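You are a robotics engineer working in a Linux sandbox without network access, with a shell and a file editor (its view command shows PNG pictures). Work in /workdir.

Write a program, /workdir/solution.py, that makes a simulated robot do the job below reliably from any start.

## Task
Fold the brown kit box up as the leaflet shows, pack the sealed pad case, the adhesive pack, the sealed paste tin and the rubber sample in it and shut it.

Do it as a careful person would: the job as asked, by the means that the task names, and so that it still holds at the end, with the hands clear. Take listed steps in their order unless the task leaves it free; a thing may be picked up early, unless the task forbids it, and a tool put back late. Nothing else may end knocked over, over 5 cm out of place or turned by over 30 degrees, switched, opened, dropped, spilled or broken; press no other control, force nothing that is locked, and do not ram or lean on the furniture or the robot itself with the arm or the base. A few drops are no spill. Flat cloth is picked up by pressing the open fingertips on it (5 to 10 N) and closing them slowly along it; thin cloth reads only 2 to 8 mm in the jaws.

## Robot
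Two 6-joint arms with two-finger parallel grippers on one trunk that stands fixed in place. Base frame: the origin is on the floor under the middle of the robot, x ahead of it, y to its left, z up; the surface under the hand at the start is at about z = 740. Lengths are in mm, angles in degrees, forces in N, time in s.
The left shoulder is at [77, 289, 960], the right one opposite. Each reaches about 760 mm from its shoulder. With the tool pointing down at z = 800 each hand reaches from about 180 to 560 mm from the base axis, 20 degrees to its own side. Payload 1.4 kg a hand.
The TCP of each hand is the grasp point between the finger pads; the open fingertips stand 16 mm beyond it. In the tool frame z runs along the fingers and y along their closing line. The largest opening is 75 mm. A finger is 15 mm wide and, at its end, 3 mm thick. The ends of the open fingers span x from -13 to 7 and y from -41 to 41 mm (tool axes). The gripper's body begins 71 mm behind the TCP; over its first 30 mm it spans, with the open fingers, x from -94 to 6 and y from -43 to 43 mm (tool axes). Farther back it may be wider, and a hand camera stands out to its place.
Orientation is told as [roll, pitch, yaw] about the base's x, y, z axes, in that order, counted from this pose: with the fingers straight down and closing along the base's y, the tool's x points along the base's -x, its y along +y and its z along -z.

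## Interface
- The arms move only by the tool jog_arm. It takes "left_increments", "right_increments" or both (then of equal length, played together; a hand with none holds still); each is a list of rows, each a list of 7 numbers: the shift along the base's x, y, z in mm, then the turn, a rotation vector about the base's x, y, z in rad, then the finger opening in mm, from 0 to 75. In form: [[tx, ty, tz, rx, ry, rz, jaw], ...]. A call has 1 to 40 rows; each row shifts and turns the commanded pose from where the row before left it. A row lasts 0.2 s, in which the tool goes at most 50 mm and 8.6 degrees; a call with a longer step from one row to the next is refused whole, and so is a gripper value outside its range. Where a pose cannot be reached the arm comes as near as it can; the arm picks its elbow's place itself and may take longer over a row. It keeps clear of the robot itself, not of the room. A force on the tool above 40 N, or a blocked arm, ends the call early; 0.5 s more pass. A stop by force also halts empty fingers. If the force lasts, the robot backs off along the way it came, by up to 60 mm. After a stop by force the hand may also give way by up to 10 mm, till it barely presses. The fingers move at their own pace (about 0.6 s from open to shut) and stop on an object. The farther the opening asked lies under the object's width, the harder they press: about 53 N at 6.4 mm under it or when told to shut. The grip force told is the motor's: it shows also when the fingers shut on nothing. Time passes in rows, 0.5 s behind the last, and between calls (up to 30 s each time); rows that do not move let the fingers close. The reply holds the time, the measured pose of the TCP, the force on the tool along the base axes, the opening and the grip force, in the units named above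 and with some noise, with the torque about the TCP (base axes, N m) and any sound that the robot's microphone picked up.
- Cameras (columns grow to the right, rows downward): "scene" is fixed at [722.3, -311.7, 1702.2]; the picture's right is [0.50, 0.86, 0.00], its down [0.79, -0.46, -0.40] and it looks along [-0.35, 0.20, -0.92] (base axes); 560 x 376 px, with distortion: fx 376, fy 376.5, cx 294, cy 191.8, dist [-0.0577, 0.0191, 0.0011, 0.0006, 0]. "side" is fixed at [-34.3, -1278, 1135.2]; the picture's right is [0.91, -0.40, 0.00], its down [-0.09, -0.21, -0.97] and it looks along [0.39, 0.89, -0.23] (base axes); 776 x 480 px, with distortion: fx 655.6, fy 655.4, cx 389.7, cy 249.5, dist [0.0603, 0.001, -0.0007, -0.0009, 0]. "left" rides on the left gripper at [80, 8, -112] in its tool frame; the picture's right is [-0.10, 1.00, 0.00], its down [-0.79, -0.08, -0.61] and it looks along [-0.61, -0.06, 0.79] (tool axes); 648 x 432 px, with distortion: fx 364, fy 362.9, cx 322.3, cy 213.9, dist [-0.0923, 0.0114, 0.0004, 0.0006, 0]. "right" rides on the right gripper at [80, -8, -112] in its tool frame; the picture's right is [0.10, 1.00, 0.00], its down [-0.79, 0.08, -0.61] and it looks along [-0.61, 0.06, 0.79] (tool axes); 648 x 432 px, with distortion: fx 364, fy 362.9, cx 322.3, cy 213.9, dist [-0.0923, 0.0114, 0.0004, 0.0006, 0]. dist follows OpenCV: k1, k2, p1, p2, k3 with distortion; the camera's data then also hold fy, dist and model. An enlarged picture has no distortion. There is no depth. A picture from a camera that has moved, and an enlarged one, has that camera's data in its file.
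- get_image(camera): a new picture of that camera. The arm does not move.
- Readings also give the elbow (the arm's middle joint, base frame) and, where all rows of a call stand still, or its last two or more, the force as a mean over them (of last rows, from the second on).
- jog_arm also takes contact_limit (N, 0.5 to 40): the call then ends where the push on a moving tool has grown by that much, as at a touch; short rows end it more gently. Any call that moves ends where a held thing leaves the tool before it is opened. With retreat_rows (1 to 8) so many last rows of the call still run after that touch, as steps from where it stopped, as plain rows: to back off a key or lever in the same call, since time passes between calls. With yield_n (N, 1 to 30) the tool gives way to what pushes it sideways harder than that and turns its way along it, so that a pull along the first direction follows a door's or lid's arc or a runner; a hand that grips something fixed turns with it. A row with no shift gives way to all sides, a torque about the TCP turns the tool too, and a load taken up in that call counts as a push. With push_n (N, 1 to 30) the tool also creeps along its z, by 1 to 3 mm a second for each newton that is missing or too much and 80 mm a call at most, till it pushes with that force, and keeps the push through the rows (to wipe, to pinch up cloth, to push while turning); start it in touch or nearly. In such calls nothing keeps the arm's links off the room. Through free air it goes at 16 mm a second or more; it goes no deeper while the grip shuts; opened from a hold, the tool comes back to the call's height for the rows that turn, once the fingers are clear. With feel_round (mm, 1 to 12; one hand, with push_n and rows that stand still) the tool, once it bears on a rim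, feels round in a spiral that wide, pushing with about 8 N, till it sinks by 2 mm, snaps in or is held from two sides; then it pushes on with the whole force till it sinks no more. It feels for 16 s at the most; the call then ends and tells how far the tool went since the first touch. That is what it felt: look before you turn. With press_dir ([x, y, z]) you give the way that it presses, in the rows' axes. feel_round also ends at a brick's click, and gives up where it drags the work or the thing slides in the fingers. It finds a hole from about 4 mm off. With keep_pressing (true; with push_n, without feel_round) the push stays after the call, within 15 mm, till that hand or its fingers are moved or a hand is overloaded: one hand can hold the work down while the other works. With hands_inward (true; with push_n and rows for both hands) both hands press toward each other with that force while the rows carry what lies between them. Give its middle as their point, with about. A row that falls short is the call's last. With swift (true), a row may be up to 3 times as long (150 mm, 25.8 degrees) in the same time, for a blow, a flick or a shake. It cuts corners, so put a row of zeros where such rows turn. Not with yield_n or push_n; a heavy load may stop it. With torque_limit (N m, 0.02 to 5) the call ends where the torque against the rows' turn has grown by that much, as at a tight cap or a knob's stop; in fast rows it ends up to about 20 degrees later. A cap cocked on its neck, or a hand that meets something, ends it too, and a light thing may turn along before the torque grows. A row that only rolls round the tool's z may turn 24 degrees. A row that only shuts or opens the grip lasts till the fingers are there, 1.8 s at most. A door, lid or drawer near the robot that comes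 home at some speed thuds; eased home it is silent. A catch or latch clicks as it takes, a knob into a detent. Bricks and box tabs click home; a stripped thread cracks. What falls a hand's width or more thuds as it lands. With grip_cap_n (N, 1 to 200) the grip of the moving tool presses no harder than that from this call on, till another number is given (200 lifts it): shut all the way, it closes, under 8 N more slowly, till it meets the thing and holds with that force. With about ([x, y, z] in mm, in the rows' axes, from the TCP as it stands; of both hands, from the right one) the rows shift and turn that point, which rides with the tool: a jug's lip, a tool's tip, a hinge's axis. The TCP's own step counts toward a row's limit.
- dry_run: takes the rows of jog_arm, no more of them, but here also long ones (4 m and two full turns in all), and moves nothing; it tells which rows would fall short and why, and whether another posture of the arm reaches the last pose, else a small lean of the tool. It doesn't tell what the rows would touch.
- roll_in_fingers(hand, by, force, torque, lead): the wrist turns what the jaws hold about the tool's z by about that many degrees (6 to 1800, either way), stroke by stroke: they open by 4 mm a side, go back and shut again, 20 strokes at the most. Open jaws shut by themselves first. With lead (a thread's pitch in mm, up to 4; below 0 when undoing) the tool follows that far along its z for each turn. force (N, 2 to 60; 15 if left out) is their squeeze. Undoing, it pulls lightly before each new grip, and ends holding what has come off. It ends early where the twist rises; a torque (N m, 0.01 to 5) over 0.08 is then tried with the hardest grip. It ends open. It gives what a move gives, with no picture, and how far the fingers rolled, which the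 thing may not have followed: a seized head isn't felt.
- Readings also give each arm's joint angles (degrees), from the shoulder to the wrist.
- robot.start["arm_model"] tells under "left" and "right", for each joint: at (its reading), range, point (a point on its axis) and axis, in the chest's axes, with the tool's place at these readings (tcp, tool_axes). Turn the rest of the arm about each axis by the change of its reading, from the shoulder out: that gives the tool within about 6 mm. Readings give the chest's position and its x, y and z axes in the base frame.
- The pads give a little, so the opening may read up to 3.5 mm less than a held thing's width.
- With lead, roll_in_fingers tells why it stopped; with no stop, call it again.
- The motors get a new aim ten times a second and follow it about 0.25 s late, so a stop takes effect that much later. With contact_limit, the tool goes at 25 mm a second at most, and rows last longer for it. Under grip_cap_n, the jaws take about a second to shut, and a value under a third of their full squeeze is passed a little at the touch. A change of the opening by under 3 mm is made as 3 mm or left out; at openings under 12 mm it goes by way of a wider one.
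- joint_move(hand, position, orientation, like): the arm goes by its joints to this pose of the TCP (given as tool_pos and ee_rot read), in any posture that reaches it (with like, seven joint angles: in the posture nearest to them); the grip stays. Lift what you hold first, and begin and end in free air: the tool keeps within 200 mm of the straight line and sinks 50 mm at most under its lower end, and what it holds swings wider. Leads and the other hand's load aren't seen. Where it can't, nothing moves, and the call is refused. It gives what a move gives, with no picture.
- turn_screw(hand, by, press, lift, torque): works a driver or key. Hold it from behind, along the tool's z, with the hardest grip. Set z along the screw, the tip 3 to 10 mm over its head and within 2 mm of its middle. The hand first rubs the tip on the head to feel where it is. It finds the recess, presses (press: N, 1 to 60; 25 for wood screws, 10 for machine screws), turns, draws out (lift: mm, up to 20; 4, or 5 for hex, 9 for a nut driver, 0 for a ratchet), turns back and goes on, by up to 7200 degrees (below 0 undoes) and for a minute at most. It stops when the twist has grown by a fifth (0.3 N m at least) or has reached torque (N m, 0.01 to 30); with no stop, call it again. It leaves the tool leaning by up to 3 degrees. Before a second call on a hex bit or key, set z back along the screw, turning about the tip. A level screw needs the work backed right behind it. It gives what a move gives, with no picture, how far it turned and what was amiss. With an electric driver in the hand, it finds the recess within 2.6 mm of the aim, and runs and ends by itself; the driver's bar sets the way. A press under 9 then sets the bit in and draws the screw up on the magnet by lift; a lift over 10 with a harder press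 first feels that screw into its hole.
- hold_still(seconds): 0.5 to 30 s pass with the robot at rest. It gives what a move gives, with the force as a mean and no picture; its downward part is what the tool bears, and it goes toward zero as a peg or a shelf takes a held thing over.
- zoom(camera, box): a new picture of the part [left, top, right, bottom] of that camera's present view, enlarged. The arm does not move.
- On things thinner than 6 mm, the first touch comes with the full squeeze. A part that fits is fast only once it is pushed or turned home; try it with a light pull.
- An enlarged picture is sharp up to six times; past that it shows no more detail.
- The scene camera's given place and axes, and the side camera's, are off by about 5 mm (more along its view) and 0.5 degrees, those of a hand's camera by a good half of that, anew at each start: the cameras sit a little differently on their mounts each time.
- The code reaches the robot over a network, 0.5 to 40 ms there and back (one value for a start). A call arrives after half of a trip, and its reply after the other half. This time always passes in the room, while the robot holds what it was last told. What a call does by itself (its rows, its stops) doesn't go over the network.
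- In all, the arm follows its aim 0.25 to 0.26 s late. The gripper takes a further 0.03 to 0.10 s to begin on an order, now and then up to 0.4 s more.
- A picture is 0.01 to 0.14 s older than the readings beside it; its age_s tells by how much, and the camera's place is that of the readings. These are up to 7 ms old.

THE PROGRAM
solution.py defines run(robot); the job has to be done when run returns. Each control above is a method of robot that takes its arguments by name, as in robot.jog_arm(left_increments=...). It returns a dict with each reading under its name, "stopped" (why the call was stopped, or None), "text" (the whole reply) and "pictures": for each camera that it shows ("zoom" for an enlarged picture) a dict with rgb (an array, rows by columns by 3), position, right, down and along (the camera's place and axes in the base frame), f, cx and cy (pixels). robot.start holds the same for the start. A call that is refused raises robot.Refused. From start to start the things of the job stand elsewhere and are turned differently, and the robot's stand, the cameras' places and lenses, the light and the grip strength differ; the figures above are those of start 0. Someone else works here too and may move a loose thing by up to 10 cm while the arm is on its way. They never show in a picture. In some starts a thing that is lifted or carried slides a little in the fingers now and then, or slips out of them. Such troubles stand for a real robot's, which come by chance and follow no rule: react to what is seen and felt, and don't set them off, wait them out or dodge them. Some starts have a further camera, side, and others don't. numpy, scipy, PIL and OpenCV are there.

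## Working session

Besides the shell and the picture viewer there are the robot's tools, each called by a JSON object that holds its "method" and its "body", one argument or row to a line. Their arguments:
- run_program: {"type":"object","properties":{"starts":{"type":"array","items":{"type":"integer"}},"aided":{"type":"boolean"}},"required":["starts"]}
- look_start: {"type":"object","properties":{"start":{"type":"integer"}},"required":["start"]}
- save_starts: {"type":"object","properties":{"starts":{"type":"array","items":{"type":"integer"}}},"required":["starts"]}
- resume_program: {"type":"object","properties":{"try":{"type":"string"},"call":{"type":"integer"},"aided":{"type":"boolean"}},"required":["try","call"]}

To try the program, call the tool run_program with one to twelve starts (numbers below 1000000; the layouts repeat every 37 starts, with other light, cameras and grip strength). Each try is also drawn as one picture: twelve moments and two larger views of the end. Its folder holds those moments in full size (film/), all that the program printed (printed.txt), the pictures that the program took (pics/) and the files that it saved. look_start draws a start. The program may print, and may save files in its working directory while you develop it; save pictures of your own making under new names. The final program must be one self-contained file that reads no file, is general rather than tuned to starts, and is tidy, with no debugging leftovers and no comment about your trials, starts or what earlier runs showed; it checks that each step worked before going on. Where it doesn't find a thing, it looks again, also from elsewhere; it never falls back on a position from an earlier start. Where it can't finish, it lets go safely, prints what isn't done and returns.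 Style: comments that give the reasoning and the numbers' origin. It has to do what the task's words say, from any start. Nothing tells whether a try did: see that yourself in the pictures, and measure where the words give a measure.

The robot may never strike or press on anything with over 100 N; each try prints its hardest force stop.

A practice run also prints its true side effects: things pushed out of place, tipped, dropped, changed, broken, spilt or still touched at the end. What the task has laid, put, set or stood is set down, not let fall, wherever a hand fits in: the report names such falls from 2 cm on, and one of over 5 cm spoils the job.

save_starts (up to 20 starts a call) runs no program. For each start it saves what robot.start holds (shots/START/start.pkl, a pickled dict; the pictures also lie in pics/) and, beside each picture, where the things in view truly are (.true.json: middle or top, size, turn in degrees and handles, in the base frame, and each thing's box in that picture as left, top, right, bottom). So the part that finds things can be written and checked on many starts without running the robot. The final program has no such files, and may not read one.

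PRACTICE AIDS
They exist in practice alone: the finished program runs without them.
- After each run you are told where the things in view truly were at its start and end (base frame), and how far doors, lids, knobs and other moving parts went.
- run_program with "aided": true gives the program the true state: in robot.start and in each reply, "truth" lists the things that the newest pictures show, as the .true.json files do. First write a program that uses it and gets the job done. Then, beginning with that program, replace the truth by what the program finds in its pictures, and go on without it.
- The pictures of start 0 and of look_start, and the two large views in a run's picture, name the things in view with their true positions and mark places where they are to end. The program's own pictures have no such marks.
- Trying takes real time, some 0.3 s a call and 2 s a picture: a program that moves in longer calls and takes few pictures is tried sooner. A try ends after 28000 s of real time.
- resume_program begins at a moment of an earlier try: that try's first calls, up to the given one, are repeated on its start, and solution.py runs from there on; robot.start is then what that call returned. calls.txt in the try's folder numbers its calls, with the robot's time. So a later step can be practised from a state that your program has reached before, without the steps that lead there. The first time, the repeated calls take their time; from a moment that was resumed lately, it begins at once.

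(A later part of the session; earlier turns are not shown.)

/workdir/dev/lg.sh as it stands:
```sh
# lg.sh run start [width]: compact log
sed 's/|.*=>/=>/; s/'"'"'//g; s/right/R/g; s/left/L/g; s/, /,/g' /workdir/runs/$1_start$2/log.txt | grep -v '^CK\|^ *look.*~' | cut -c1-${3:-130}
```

```bash
cd /workdir; cp -r src old/src_1525; wc -l src/*; sh dev/lg.sh 106 134 170 | tail -120
```

```text
   186 src/1_kin.py
   101 src/2_box.py
   205 src/3_plan.py
   292 src/4a_see.py
   110 src/4b_things.py
   277 src/5_ctl.py
   101 src/6_job.py
   360 src/7_pinch.py
   110 src/8_ears.py
   262 src/9_front.py
   207 src/9b_lid.py
   358 src/9c_pack.py
    46 src/9z_run.py
  2615 total
== find the blank  [ 484. -190.    2.] [ 490. -192.    2.] [ 347.  694. -574.   38.  160.]
shift [ 415. -213.    2.] (floor,0,-66,20,0,20,70) => nan d -45 -19 0 t71
shift [ 415. -213.    2.] (floor,0,-66,20,0,20,70) => nan d -12 -1 0 t87
Lift far (R,0,1,40) => 6 d -4 0 -1 t111
Lift far (R,0,1,40) => 10 d -3 -1 0 t136
Lift far (R,0,1,40) => 14 d -3 -1 0 t157
Climb far (R,0,1,59) => 87 d 6 0 -1 t191
   look 117 R FAILED 
shift [ 456. -212.    0.] (far,-50,1,20) => 87 d 0 0 0 t206
   look 123 R FAILED 
shift [ 456. -212.    0.] (far,-50,1,20) => 87 d 0 0 0 t223
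   look 129 R FAILED 
shift [ 456. -212.    0.] (far,-50,1,20) => 87 d 0 0 0 t240
   no room at [ 422. -212.    0.] Bench(edge=np.float64(346.9778491063733),back=np.float64(693.9778491063732),R=np.float64(-574.4576389074548),end=np.float64(37.510160979
   cpu plan_pinch 31
Beginning the step anew: no room for the hands (near)
carry rubber sample[434.  64.   0.] True L 15 40 -32 rubber sample[477. 140. 338.] 338 n136 [ 422. -212.    0.]
    l66  =>  d 0 0 0 t272
    true [438.  61. 749. -13.] -> [478. 140. 749.  -3.] hoped [477. 140. 338.]
shift [ 456. -212.    0.] (far,-50,1,20) => 87 d 29 -4 0 t290
Lift near (R,0,1,34) => 11 d -2 1 0 t317
Lift near (R,0,1,34) => 20 d -1 0 0 t340
shift [ 456. -226.    0.] (far,-50,1,20) => 87 d 6 -18 0 t369
Climb near (R,0,1,28) => 68 d -2 -1 0 t400
Lift top (R,-50,1,40) => -0,5,-1 d 0 3 0 t422
Lift top (R,-50,1,40) => -0,9,-1 d 0 3 0 t447
Lift top (R,-50,1,40) => -0,15,1 d 0 3 0 t468
== raise the side walls top=15 near=67 far=86 ffe=-14 fbe=-14 [ 451. -225.    0.] [ 459. -227.    0.] 
ear nbe (R,-1,0) (-35,125,0,25,-60) => 93,68,y-1 d -2 -2 -1 t518
ear fbe (R,1,0) (-72,125,0,25,-60) => 92,87,y0 d 0 0 0 t569
   SOUND heard thud 612.5
   look 314 R FAILED 
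   look 317 R FAILED 
   look 321 L FAILED 
   look 324 L FAILED 
ear nfe (R,-1,0) None => 17,67,y-98 d -279 30 -98 t661
Beginning the step anew: the box is not to be seen
   look 327 scene FAILED 
   look 330 R FAILED 
   look 333 R FAILED 
   look 336 R FAILED 
shift [ 418. -226.   -1.] (near,0,-1,0) => 67 d 0 0 0 t730
   no room at [ 452. -225.   -1.] Bench(edge=np.float64(346.9778491063733),back=np.float64(693.9778491063732),R=np.float64(-574.4576389074548),end=np.float64(37.510160979
   cpu plan_ear 35
Beginning the step anew: the box is not to be seen
   look 339 scene FAILED 
   look 342 R FAILED 
   look 345 R FAILED 
   look 348 R FAILED 
   look 352 L FAILED 
   look 355 L FAILED 
shift [ 418. -226.   -1.] (near,0,1,0) => 67 d 0 0 0 t812
   no room at [ 452. -225.   -1.] Bench(edge=np.float64(346.9778491063733),back=np.float64(693.9778491063732),R=np.float64(-574.4576389074548),end=np.float64(37.510160979
   cpu plan_ear 60
Beginning the step anew: the box is not to be seen
   look 358 scene FAILED 
   look 361 R FAILED 
   look 364 R FAILED 
   look 367 R FAILED 
   look 371 L FAILED 
shift [ 418. -226.   -1.] (near,0,-1,0) => 67 d 0 0 0 t906
   no room at [ 452. -225.   -1.] Bench(edge=np.float64(346.9778491063733),back=np.float64(693.9778491063732),R=np.float64(-574.4576389074548),end=np.float64(37.510160979
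   cpu plan_ear 64
Beginning the step anew: the box is not to be seen
   look 374 scene FAILED 
STOP fold the ears in the box is not to be seen
```

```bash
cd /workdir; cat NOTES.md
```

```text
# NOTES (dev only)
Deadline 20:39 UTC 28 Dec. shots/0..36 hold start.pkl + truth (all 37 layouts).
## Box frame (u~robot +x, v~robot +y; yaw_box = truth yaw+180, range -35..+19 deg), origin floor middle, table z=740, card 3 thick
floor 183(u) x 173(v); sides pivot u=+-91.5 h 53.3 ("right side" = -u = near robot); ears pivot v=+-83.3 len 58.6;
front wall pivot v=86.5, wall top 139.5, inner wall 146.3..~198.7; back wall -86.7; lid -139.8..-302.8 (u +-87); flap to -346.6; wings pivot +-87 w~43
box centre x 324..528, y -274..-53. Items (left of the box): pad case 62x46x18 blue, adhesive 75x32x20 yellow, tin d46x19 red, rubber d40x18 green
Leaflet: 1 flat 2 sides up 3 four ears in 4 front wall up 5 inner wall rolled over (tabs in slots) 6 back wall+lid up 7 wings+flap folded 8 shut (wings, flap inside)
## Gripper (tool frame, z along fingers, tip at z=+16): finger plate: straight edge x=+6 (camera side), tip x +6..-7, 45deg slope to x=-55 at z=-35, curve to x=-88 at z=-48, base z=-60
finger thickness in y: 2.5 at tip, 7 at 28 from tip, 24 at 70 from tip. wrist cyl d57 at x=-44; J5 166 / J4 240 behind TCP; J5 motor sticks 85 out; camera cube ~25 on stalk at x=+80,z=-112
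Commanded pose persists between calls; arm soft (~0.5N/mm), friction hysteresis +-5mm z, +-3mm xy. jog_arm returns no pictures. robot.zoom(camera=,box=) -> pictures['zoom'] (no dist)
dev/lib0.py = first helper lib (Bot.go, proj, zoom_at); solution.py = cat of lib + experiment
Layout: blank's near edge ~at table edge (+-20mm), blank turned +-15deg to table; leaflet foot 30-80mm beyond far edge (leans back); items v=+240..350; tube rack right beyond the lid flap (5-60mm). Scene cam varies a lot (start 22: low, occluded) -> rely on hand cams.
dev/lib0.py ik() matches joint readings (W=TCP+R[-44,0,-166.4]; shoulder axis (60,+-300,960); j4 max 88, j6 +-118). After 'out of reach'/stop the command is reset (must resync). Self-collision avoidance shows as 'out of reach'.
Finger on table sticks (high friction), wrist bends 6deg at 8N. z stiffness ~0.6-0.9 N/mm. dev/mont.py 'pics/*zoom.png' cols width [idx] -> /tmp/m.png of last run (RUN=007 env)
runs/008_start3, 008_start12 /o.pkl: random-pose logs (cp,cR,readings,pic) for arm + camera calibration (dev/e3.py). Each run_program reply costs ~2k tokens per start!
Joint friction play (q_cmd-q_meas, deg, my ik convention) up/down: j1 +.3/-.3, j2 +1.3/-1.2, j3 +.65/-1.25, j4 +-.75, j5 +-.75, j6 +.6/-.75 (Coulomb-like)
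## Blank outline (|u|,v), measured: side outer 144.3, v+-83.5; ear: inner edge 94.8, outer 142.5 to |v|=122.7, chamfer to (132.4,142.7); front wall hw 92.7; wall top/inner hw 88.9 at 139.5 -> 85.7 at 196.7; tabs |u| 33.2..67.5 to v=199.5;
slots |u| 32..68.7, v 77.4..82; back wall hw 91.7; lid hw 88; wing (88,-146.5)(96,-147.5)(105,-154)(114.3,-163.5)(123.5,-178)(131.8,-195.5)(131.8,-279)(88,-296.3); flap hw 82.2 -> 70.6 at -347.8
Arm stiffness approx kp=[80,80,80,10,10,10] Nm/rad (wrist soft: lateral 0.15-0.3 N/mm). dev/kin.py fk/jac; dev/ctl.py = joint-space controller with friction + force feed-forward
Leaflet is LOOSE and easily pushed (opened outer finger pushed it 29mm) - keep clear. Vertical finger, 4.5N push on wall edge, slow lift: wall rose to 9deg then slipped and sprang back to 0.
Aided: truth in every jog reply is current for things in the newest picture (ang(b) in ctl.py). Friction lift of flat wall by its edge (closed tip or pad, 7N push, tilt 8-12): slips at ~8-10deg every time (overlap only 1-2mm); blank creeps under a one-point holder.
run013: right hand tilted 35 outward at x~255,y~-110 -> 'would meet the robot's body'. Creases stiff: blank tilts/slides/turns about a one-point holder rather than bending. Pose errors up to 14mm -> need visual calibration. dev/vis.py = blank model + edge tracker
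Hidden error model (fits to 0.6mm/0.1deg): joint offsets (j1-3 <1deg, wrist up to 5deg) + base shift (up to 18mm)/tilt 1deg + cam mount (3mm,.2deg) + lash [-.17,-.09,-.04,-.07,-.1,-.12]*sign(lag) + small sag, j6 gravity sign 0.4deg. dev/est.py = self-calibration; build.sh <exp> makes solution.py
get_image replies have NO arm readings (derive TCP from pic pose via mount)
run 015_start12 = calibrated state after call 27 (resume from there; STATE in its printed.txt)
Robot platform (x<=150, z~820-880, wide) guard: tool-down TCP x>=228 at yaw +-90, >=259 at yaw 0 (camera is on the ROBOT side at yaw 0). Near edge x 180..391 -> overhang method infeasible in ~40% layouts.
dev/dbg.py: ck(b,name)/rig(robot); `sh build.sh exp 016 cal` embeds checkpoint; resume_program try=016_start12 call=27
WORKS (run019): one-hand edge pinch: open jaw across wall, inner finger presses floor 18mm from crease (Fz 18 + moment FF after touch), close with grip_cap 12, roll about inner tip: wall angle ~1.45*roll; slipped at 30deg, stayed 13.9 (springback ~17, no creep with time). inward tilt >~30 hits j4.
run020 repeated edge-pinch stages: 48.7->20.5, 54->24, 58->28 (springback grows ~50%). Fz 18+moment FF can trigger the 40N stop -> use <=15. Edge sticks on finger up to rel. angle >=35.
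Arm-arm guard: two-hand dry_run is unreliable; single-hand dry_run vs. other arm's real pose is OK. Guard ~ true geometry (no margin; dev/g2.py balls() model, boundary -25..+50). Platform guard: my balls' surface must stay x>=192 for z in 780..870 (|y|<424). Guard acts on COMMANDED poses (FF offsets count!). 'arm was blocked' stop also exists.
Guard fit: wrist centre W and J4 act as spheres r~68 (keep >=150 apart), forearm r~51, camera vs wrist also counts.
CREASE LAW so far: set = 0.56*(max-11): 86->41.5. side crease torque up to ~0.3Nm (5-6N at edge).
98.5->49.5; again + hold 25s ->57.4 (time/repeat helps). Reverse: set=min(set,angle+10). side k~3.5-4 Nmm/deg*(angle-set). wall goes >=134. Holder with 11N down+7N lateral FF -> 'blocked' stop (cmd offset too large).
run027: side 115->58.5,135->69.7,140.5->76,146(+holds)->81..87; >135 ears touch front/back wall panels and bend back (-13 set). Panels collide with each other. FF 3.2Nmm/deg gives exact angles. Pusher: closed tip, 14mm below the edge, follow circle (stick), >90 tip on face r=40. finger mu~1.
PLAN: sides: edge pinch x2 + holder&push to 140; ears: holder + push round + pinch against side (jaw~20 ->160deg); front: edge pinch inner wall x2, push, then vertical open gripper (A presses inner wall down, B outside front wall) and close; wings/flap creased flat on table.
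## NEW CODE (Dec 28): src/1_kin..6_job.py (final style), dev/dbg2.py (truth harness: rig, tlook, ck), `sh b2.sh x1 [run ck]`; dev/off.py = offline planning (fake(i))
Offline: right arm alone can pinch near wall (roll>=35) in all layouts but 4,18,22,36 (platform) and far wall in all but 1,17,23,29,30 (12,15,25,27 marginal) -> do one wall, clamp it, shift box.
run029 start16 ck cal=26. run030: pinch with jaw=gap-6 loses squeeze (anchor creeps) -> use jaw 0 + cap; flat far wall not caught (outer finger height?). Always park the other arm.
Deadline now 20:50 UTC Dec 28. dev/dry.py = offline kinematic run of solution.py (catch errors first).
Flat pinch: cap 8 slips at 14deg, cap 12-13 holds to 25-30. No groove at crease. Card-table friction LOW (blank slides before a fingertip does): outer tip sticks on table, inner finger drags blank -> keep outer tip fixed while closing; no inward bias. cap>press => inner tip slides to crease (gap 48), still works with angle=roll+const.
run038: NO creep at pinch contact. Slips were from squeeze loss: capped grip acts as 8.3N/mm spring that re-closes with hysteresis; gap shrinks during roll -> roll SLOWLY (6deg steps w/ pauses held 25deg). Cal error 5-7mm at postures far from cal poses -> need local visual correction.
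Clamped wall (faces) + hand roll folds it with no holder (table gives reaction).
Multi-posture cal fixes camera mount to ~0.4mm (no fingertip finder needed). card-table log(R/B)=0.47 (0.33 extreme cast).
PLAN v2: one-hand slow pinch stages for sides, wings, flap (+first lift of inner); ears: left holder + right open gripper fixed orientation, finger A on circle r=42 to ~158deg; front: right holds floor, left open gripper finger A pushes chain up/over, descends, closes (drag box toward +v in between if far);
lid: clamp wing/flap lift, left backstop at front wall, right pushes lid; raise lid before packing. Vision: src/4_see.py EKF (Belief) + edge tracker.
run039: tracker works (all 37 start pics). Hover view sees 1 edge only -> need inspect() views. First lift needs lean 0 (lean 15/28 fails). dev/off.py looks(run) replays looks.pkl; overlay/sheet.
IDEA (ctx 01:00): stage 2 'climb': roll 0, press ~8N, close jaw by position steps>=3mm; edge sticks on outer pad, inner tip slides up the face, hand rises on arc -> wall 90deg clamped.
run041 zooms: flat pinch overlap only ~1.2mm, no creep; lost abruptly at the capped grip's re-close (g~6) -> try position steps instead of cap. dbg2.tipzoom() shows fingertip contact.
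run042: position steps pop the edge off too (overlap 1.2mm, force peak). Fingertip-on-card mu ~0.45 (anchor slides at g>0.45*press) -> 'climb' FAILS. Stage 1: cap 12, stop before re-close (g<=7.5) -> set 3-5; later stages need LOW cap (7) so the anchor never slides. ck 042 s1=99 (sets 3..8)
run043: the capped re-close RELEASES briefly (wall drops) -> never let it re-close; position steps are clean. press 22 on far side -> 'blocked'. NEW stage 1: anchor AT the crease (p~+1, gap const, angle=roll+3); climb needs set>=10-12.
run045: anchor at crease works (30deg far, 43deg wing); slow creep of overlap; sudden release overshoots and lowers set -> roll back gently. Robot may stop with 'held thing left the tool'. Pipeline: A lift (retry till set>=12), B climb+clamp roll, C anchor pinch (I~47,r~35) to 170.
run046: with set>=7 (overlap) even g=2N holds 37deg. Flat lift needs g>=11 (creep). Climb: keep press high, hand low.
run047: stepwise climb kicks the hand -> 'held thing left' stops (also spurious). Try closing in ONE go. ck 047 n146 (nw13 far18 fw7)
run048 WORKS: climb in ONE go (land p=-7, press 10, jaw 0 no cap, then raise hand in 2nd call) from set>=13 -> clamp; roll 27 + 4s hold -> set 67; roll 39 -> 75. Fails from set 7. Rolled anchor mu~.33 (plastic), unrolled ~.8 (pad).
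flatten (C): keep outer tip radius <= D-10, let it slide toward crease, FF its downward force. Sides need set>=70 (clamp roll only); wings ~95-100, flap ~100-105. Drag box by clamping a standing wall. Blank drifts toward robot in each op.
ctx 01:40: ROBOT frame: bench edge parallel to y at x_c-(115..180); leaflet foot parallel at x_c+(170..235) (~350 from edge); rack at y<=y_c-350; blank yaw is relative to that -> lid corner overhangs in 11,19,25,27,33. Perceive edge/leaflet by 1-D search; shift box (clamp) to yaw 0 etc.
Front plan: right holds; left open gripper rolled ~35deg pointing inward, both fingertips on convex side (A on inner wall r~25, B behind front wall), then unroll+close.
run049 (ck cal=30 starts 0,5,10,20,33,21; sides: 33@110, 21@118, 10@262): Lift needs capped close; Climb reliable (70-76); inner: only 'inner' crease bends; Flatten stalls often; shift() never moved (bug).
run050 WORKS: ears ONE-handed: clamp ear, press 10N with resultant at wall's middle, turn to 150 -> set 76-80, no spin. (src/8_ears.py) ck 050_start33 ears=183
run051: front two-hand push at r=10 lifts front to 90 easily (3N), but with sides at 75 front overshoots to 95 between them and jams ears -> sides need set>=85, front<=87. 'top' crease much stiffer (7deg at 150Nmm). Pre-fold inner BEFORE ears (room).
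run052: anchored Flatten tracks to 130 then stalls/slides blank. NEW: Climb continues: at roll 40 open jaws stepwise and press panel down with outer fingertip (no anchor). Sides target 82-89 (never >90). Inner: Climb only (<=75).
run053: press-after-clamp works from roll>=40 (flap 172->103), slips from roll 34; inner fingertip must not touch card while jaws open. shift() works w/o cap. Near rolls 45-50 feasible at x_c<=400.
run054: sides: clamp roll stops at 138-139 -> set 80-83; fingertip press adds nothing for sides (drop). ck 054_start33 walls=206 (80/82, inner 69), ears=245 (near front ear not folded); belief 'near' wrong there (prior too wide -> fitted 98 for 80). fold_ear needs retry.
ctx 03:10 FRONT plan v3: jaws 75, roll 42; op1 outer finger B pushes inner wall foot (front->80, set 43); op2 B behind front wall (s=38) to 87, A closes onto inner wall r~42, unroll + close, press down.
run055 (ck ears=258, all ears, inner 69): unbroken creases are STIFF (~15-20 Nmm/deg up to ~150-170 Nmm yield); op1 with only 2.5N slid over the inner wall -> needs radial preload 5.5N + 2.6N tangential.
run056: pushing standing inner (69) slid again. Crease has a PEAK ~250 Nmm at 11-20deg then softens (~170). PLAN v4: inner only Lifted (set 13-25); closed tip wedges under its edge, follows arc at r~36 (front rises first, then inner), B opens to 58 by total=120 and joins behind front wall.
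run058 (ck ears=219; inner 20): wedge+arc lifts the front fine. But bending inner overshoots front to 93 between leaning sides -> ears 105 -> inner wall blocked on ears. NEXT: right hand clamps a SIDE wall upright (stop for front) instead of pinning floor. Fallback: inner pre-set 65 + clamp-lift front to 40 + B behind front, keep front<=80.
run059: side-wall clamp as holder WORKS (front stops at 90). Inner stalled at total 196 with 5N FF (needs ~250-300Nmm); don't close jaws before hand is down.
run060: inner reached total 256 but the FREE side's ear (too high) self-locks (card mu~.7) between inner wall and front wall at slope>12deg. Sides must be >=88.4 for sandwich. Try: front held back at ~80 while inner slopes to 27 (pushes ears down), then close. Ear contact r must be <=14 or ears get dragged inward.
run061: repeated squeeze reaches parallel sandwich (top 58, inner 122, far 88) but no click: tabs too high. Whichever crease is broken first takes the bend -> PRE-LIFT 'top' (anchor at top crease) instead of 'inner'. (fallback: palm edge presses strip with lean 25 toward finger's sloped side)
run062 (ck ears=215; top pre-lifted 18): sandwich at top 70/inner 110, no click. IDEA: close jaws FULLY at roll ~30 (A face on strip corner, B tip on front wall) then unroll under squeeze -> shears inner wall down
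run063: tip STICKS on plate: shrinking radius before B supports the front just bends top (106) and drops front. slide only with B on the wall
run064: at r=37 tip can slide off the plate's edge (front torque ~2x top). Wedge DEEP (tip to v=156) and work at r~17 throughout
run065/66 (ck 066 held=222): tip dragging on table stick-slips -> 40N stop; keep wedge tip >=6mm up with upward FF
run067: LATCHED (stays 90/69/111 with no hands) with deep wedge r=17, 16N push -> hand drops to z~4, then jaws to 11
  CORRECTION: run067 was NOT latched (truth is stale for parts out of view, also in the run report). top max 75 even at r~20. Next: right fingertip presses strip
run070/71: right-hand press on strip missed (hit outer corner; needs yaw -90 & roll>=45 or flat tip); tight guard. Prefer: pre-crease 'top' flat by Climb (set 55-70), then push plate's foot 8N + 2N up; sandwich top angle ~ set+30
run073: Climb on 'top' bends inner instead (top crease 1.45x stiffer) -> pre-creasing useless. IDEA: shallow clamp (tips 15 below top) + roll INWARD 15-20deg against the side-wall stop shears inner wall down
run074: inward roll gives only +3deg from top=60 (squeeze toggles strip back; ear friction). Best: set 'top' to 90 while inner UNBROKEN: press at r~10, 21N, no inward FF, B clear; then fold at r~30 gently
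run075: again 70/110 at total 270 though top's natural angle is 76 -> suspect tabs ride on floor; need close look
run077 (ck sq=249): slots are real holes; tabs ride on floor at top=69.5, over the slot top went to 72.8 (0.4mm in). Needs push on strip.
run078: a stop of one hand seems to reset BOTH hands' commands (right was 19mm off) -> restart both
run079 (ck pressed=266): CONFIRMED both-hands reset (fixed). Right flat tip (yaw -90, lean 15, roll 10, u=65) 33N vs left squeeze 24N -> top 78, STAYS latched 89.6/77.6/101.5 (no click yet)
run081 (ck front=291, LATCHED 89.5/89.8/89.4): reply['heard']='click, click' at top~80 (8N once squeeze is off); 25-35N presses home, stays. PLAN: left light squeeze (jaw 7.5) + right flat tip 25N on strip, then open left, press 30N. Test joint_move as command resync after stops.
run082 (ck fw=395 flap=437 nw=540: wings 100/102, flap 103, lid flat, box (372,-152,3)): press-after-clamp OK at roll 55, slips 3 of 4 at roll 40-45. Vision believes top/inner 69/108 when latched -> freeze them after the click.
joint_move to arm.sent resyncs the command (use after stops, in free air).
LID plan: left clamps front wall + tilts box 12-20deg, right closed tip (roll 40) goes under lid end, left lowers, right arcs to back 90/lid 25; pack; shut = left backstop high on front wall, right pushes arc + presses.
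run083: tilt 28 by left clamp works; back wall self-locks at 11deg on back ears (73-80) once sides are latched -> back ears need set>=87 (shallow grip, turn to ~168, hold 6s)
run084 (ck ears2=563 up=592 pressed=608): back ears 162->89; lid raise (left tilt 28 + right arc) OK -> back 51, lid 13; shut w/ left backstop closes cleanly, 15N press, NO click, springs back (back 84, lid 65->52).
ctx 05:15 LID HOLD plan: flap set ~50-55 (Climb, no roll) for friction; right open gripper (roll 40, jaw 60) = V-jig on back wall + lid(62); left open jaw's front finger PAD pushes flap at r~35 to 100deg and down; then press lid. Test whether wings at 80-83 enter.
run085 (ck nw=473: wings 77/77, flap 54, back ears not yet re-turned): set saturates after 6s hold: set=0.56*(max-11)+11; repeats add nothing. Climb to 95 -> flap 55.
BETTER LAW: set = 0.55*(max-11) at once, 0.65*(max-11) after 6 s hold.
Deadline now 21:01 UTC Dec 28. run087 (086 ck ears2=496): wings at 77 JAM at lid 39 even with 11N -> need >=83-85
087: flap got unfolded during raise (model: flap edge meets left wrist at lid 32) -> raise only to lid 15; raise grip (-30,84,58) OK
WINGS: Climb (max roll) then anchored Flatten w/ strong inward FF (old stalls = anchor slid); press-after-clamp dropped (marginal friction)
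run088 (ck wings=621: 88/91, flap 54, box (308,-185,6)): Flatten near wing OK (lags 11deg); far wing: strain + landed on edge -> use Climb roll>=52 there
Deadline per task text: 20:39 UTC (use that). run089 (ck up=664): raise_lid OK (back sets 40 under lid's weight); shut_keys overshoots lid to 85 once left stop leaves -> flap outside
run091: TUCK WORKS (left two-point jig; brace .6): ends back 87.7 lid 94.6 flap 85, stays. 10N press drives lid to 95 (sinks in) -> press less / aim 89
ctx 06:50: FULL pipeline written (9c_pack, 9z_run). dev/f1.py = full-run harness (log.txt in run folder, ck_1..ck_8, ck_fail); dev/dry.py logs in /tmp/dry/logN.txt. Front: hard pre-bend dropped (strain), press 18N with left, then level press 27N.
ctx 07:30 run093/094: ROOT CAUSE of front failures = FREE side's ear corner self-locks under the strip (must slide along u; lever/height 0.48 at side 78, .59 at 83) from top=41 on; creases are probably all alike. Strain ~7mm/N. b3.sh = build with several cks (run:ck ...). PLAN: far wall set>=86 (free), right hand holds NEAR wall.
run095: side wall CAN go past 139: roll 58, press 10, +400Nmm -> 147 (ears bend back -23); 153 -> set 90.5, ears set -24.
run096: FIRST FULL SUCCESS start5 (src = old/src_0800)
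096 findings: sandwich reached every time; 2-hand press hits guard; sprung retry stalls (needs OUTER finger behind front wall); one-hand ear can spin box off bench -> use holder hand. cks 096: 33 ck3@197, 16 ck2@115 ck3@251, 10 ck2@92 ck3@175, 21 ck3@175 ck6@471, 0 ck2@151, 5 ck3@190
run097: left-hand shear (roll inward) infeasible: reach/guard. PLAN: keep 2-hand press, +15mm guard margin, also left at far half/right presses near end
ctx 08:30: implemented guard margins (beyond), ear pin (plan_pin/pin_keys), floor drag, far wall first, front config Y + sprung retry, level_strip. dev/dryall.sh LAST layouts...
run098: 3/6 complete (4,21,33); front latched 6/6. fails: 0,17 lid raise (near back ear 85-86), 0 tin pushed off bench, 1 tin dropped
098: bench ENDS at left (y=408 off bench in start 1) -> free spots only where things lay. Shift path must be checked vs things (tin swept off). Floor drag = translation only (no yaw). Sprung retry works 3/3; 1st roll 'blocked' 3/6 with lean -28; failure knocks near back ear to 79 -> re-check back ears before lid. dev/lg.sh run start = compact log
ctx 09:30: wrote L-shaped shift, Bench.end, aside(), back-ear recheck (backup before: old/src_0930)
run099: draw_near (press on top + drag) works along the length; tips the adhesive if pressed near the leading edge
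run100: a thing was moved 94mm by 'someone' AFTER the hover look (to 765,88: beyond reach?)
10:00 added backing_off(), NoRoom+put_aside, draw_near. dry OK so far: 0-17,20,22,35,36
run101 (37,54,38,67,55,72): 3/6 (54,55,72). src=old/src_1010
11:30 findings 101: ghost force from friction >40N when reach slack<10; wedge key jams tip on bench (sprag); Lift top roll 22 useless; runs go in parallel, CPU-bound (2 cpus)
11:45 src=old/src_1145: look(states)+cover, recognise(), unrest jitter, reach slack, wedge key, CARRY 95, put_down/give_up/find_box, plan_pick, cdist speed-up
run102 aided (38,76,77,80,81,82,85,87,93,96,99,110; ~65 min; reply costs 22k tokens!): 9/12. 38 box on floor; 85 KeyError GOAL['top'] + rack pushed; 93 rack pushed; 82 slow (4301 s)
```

```bash
cd /workdir; cat src/8_ears.py; cat src/5_ctl.py
```

```text
# ---------------------------------------------------------------- the ears

EARS = [name for name in HINGES if name.endswith(' ear')]
BACK_EARS = [name for name in EARS if 'back' in name]
# How far an ear is turned, and how far it has to stay in. A rising wall pushes the front ears further in,
# as the side walls can still give. Behind, it would jam under an ear that is 3 degrees short of square.
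EAR_TURN = {name: (168, 87.5) if name in BACK_EARS else (150, 70) for name in EARS}


def ear_keys(box, name, hand, flip, lead, press=5.):
    """Over an ear, astride it, shut on it, turned round its crease, and off it. The shutting fingers may
    already bend it by `lead`. The hand presses the side wall down along its whole length."""
    wall, (s, t), start = PANELS[name].parent, np.sign(PANELS[name].pivot[:2]), box.angles[name]
    goal = EAR_TURN[name][0]

    def place(lean, angle, height):
        R, origin = box.folded({wall: lean, name: angle}).frames()[name]
        return origin + R @ [s * (91.5 + height), t * (83.3 + 44 + 4 * flip), CARD / 2], R

    def key(angle, jaw, share=0.):
        p, R = place(89, angle, 32)
        x, z = flip * t * R[:, 1], -s * R[:, 0]
        return Key(p, np.stack([x, cross(z, x), z], 1), jaw, wrench_at(-share * press * UP, box.crease(wall)[0] - p), {name: angle})

    rest = min(spring_back(goal), 92)
    first, last = key(start + lead, 0), key(rest, 40)
    astride = Key(place(box.angles[wall], start, 40)[0] * [1, 1, 0] + first.p[2] * UP, first.R, 50)
    return ([astride._replace(p=astride.p + 45 * UP), astride, first]
            + [key(angle, 0, 1) for angle in np.linspace(start + lead, goal, 8)]
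            + [key(rest + more, 0, more / 45) for more in (45, 20, 0)] + [last, last._replace(p=last.p + 50 * UP)])


def plan_pin(room, box, hand, pivot, work):
    """How this hand best keeps the blank from turning about `pivot`, while the other one goes through `work`."""
    def margin_of(pin, need):
        return min(box.point(*pin[:2], 0)[0] - room.bench.edge - 10,
                   room.margin(hand, pin_keys(box, *pin), ('floor', 'front', 'top', 'back', 'lid'), need, swept, box))

    swept, side = room.arms[OTHER[hand]].shape(*work), SIDE[hand]
    flat = (-300 if box.angles['back'] + box.angles['lid'] < 8 else -60), (130 if box.angles['front'] < 10 else 60)
    spots = [(u, side * v) for u, v in product((-72, -35, 35, 72), (40, 125, 170, 230)) if flat[0] < side * v < flat[1]]
    levers = {spot: norm(spot - pivot[:2]) for spot in spots}
    postures = (0, 0, 0), (0, 25, 60), (60, 25, 90), (-45, 35, 60), (45, 40, 60), (-45, 55, 90), (45, 55, 35), (30, 55, 55)
    return room.best([(tilt / 15 + abs(spin) / 60 + max(220 - levers[spot], 0) / 30, (*spot, side * spin, tilt, -side * toward))
                      for spot in spots if levers[spot] > 125 for spin, tilt, toward in postures], margin_of, -20)


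def plan_ear(room, box, floor, name):
    def margin_of(grip, need):
        keys = ear_keys(box, name, *grip)
        margin = min(box.crease(wall)[0][0] - room.bench.edge - 6, room.margin(grip[0], keys, (name, wall), need, room.parked(OTHER[grip[0]]), box))
        if margin < need:
            return margin
        pins[grip], score = plan_pin(room, box, OTHER[grip[0]], PANELS[name].pivot * [91.5 / 118.6, 1, 0], keys[:11])
        return min(margin, max(3 + score / 2, -3) if pins[grip] else -3.9)

    wall, pins = PANELS[name].parent, {}
    grip, score = room.best([(grip[2] / 10, grip) for grip in product(HANDS, (1, -1), (0, 15, 30))], margin_of, floor)
    return grip and (grip, pins[grip]), score


def turn_ear(rig, name, grip, press):
    hand, keys = grip[0], ear_keys(rig.room.box, name, *grip, press)
    rig.move(hand, keys[1:2])
    rig.move(hand, keys[2:3], 4, rest=3)
    if rig.arms[hand].gap < 1:
        raise Stopped(f'the {name} was not caught')
    rig.belief.folded(name, EAR_TURN[name][1] + 6, 10)
    rig.move(hand, keys[3:11], 14)
    rig.wait(7 if name in BACK_EARS else 3)
    rig.move(hand, keys[11:14], 14)
    rig.move(hand, keys[14:15], rest=2)
    rig.move(hand, keys[15:])


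def fold_ear(rig, name, grip, pin):
    """The other hand pins the blank, which would otherwise turn along. Where there is no room for that,
    the turning hand presses harder."""
    room, hand, holder, wall = rig.room, grip[0], OTHER[grip[0]], PANELS[name].parent
    with rig.backing_off(hand, holder):
        if pin is None:
            if arrive(rig, hand, ear_keys(room.box, name, *grip)[0]):
                turn_ear(rig, name, grip, 12)
        elif arrive(rig, holder, pin_keys(room.box, *pin)[0]):
            hold = pin_keys(room.box, *pin)
            rig.move(holder, hold[1:2])
            rig.move(holder, hold[2:], 4)
            rig.belief.moved(2)
            rig.travel(hand, ear_keys(room.box, name, *grip)[0], 1)
            rig.look(hand)
            turn_ear(rig, name, grip, 5)
            rig.move(holder, hold[1::-1])
    rig.belief.moved(8)
    rig.belief.folded(wall, room.box.angles[wall], 3)
    rig.park(holder)
    inspect(rig, hand, name, sure=3)


def fold_ears(rig):
    """The ear with most room goes first, so that the box is slid as seldom as can be."""
    room = rig.room
    for _ in range(10):
        left = [name for name in EARS if room.box.angles[name] < EAR_TURN[name][1]]
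        if not left:
            return
        name = max(left, key=lambda name: plan_ear(room, room.box, -99, name)[1])
        fold_ear(rig, name, *make_room(rig, plan_ear, name))
    raise Trouble('the ears do not stay folded in')


# ---------------------------------------------------------------- driving the arms

class Arm:
    """Aims the joints beyond their goal by just what friction and the wanted force take away."""

    def __init__(self, hand, reply):
        self.hand = hand
        self.cal = np.zeros(18)
        self.jaw = 75.
        self.read(reply)
        self.restart()
        self.adrift = False

    def read(self, reply):
        self.R = Rotation.from_euler('xyz', reply[self.hand + '_ee_rot'], degrees=True).as_matrix() @ DOWN
        self.p = np.array(reply[self.hand + '_tool_pos']) + self.R @ TIP
        self.q = ik(self.hand, self.p, self.R)[0]
        self.gap = reply[self.hand + '_finger_gap']
        self.grip = reply[self.hand + '_grip_force']

    def restart(self):
        """After a stop the robot's command is where the hand stands, give or take a few mm."""
        self.sent, self.adrift = (self.p, self.R), True
        self.aim, self.goal, self.drag, self.wrench = self.q, self.q, np.zeros(6), np.zeros(6)

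    def links(self):
        return self.q + sag(self.hand, self.q) + play(self.aim - self.q)

    def pose(self):
        return true_pose(self.hand, self.links(), self.cal)

    def key(self):
        return Key(*true_pose(self.hand, self.goal + sag(self.hand, self.goal), self.cal), self.jaw, self.wrench)

    def carries(self):
        return self.jaw == 0 and self.gap > 13

    def placed(self, points):
        foot = shoulder(self.hand) - 40 * UP
        return foot + (points - foot) @ turn(self.cal[15:]).T + self.cal[12:15]

    def shape(self, *keys):
        """The arm's balls and the guard's, as it stands or at each of these keys."""
        q, aim, jaw = self.goal[None], self.aim[None], np.array([self.jaw])
        if keys:
            p, R, jaw, wrench = (np.array([key[i] for key in keys], float) for i in range(4))
            q = link_angles(self.hand, p, R, self.cal)[0]
            aim = q + give(self.hand, q + self.cal[:6], wrench)
        return self.placed(arm_balls(self.hand, q + self.cal[:6], jaw)[0]), guard_balls(*arm_balls(self.hand, aim, jaw))

    def rows_to(self, aim, jaw):
        p, R = fk(self.hand, aim)[:2]
        shift = (p - R @ TIP) - (self.sent[0] - self.sent[1] @ TIP)
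        spin = turn_of(R @ self.sent[1].T)
        count = int(max(norm(shift) / 49, norm(spin) / 8.5)) + 1
        self.sent, self.aim, self.jaw = (p, R), aim, float(jaw)
        return [[*(shift / count).tolist(), *np.radians(spin / count).tolist(), self.jaw]] * count

    def rows(self, links, jaws, wrenches):
        rows = []
        for q, extra, jaw in zip(links - sag(self.hand, links), give(self.hand, links + self.cal[:6], wrenches), jaws):
            self.drag = np.clip(self.drag + 8 * (q - self.goal), -DRAG_DOWN - LASH, DRAG_UP + LASH)
            self.goal = q
            rows += self.rows_to(q + self.drag + extra, jaw)
        self.wrench = wrenches[-1]
        return rows

    def force(self):
        """The force that the tip exerts, from the joints' lag; friction makes it unsure by some 3 N."""
        weight = 1 / np.array([.45, 1.8, 1.3, .14, .14, .14]) * STIFF
        per_newton = give(self.hand, np.tile(self.q, (3, 1)), np.eye(6)[:3])
        return np.linalg.lstsq((per_newton * weight).T, (self.aim - self.q) * weight, rcond=None)[0]


PARK = {'left': Key(np.array([270., 350, 930]), tool(0), 75), 'right': Key(np.array([230., -520, 950]), tool(-45), 75)}


class Rig:
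    def __init__(self, robot):
        self.robot = robot
        self.reply = robot.start
        self.arms = {hand: Arm(hand, robot.start) for hand in HANDS}
        self.room = Room(self.arms)
        self.belief = Belief()
        self.clicks = 0

    def take(self, reply):
        self.reply = reply
        for arm in self.arms.values():
            arm.read(reply)
        self.clicks += 'click' in (reply.get('heard') or '')

    def send(self, hand, rows, rest=0, others=(), **settings):
        """Plays the rows, and those of the other hand beside them."""
        plays = {hand: rows, OTHER[hand]: list(others)} if others else {hand: rows}
        count = max(len(rows), len(others)) + rest
        plays = {name: own + [[0.] * 6 + [self.arms[name].jaw]] * (count - len(own)) for name, own in plays.items()}
        for i in range(0, count, 40):
            self.take(self.robot.jog_arm(**{name + '_increments': own[i:i + 40] for name, own in plays.items()}, **settings))
            short = [f'{name}: {value}' for name, value in self.reply.items() if 'reach' in name]
            if self.reply['stopped'] or short:
                for name, own in plays.items():
                    self.arms[name].jaw = own[i:i + 40][-1][6]
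                for name in HANDS if self.reply['stopped'] else plays:
                    self.arms[name].restart()
                raise Stopped(f"{hand} hand: {self.reply['stopped'] or short[0]}")

    def move(self, hand, keys, step=12., rest=0, brace=0., **settings):
        """Straight through the keys, `step` mm a row. The other hand takes up the share `brace` of the level push."""
        arm, other = self.arms[hand], self.arms[OTHER[hand]]
        path = between([arm.key(), *keys], step, min(6., step / 2), 2 if brace else 4)
        links, others = link_angles(hand, path.p, path.R, arm.cal)[0], ()
        if brace:
            still = np.tile(link_angles(other.hand, *other.key()[:2], other.cal)[0], (len(links), 1))
            others = other.rows(still, [other.jaw] * len(links), -brace * path.wrench * [1, 1, 0, 0, 0, 0])
        self.send(hand, arm.rows(links, path.jaw, path.wrench), rest, others, **settings)

    def insist(self, hand, key, *pace, **settings):
        """Card that gives way between the fingers is reported as a lost load; the move then goes on."""
        for _ in range(3):
            try:
                return self.move(hand, [key], *pace, **settings)
            except Stopped as stop:
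                if 'held thing' not in str(stop):
                    raise

    def wait(self, seconds):
        self.take(self.robot.hold_still(seconds=seconds))

    def settle(self, hand, tolerance=.8):
        """Nudges the joints that friction has left short of their goal."""
        arm = self.arms[hand]
        for _ in range(4):
            if norm(arm.pose()[0] - arm.key().p) < tolerance:
                return
            lag = arm.aim - arm.q
            error = arm.goal - arm.q - play(lag)
            drag = np.where(error > 0, DRAG_UP, -DRAG_DOWN)
            # A joint that already pulls the right way needs only the rest added; any other has to
            # cross its friction first.
            aim = np.where(lag * np.sign(error) > .6 * np.abs(drag), arm.aim + error, arm.goal + .85 * drag)
            aim = np.where(np.abs(error) > .06, aim, arm.aim)
            arm.drag = aim - arm.goal
            self.send(hand, arm.rows_to(aim, arm.jaw), 1)

    def route(self, hand, key):
        """A way through free air: up as far as needed, across by the joints, and down."""
        arm, best = self.arms[hand], (-np.inf, None)
        ends = [arm.key(), key]
        first, last = arm.goal + sag(hand, arm.goal), link_angles(hand, key.p, key.R, arm.cal)[0]
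        at_ends = [self.room.margin_of_joints(hand, q[None], q[None], Key(None, None, np.array([end.jaw])))
                   for q, end in zip((first, last), ends)]
        ways = product((0, 50, 120, 220), (0, 50, 120, 220), (0, 70), (0, 70))
        for *lifts, inward, ahead in sorted(ways, key=sum):
            vias = []
            for end, lift in zip(ends, lifts):
                toward = (shoulder(hand) - end.p) * [1, 1, 0]
                p = end.p + lift * UP + (inward * toward / norm(toward) + ahead * EX) * min(lift / 120, 1)
                vias.append(link_angles(hand, p, end.R, arm.cal)[0].clip(Q_LOW + 6, Q_HIGH - 6) if lift else None)
            corners = [q for q in (first, *vias, last) if q is not None]
            links = []
            for a, b in zip(corners, corners[1:]):
                (p0, p1), (R0, R1) = fk(hand, np.array([a, b]))[:2]
                count = int(max(norm(p1 - p0) / 35, norm(turn_of(R1 @ R0.T)) / 7, np.abs(b - a).max() / 7)) + 1
                links += list(np.linspace(a, b, count + 1)[1:])
            links = np.array(links)
            jaws = np.interp(np.linspace(0, 1, len(links) + 1)[1:], [.3, .7], [arm.jaw, key.jaw])
            fine = np.concatenate([(links + np.r_[[first], links[:-1]]) / 2, links])
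            margin = self.room.margin_of_joints(hand, fine, fine, Key(None, None, np.r_[jaws, jaws]), need=best[0])
            # The hand cuts corners at this speed, so 20 mm is wanted, but no more than the ends have.
            if margin > best[0] + .5:
                best = margin, (links, jaws)
            if margin > min(20, min(at_ends) - 1):
                break
        return best[0] - min(at_ends[0], -1.5), best[1]

    def travel(self, hand, key, rest=0):
        arm = self.arms[hand]
        for _ in range(3):
            margin, (links, jaws) = self.route(hand, key)
            if margin < -3:
                self.escape(hand)
                continue
            try:
                self.send(hand, arm.rows(links, jaws, np.zeros((len(links), 6))), rest, grip_cap_n=200)
            except Stopped:
                if norm(arm.key().p - key.p) > 15:
                    continue
            if arm.adrift:    # only a move by the joints sets the command outright
                p, R = arm.sent
                self.take(self.robot.joint_move(hand=hand, position=(p - R @ TIP).tolist(), like=list(self.reply[hand + '_joint angles']),
                                                orientation=Rotation.from_matrix(R @ DOWN).as_euler('xyz', degrees=True).tolist()))
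                arm.adrift = False
            return
        raise Stopped(f'no free way for the {hand} hand')

    def park(self, hand):
        if norm(self.arms[hand].key().p - PARK[hand].p) > 30:
            self.travel(hand, PARK[hand])

    def escape(self, hand, jaw=75):
        """After a move that went wrong: opens and draws back, from wherever the hand stands. Fingers that
        are shut on nothing stay so."""
        jaw = 0 if self.arms[hand].gap < 1 else jaw
        for _ in range(3):
            p, R = self.arms[hand].key()[:2]
            try:
                self.move(hand, [Key(p, R, jaw)], rest=2, grip_cap_n=200)
                self.move(hand, [Key(p + (TABLE + 95 - p[2]).clip(10) * (UP - R[:, 2]) / (1 - R[2, 2]), R, jaw)])
                return
            except Stopped:
                continue

    @contextmanager
    def backing_off(self, *hands):
        """If a move ends early, these hands let go and draw back. The box may have slid; the caller looks next."""
        try:
            yield
        except Stopped as stop:
            print('Backing off.', stop)
            for hand in hands:
                self.escape(hand)
            self.belief.moved(15)
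            self.room.unrest += 1

    def picture(self, camera, data=None):
        """A new picture, with both arms and what they carry blanked out of it."""
        picture = Picture(camera, data or self.robot.get_image(camera=camera)['pictures'][camera])
        if camera in HANDS:    # the camera's place tells where the arm has come to rest
            arm, (place, axes) = self.arms[camera], MOUNT[camera]
            arm.R = picture.axes @ axes.T
            arm.p = picture.position - arm.R @ place
            arm.q = ik(camera, arm.p, arm.R)[0]
            picture.links = arm.links()
        eye, axes = self.belief.camera(picture)
        for hand, arm in self.arms.items():
            balls = arm.placed(arm_balls(hand, (arm.links() + arm.cal[:6])[None], np.array([arm.gap]))[0][0])
            picture.hide(balls, RADII + (4 if hand == camera else 8), eye, axes)
            if arm.carries():
                picture.hide(arm.pose()[0][None], [42], eye, axes)
        return picture

    def believe(self):
        self.room.box_is(self.belief.box())
        for hand, arm in self.arms.items():
            arm.cal = self.belief.x[Belief.PART[hand]]

    def look(self, camera, picture=None, states=()):
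        """Brings the belief up to date with a new picture. Returns the fit, or None if the box is not seen.
        `states` are other angles that some creases may well have."""
        picture = picture or self.picture(camera)
        belief, rivals = deepcopy(self.belief), []
        fit = belief.update(picture)
        if fit.astray.any() or fit.share < .7:    # an earlier fit may have been wrong, or a crease has crept
            rival = deepcopy(self.belief)
            rival.loosen('angles', 12. * CARRIES[fit.astray].any(0) * rival.loose * (rival.x[Belief.PART['angles']] > 3))
            rivals.append((rival, 12, 12))
        for state in states:
            rivals.append((deepcopy(self.belief), 5, 2))
            for name, angle in state.items():
                rivals[-1][0].folded(name, angle, 12)
        for rival, mm, tries in rivals:
            rival.moved(mm)
            again = rival.update(picture, tries)
            if again.share >= GOOD_FIT and (again.score > fit.score + 3 or fit.share < GOOD_FIT):
                belief, fit = rival, again
        if fit.share < GOOD_FIT:    # someone may have moved the box
            pictures = [self.picture('scene'), picture]
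            belief.search(pictures, 140, 42)
            fit = [belief.update(one) for one in pictures][-1]
        if fit.share < GOOD_FIT:
            return None
        self.belief = belief
        self.believe()
        return fit
```

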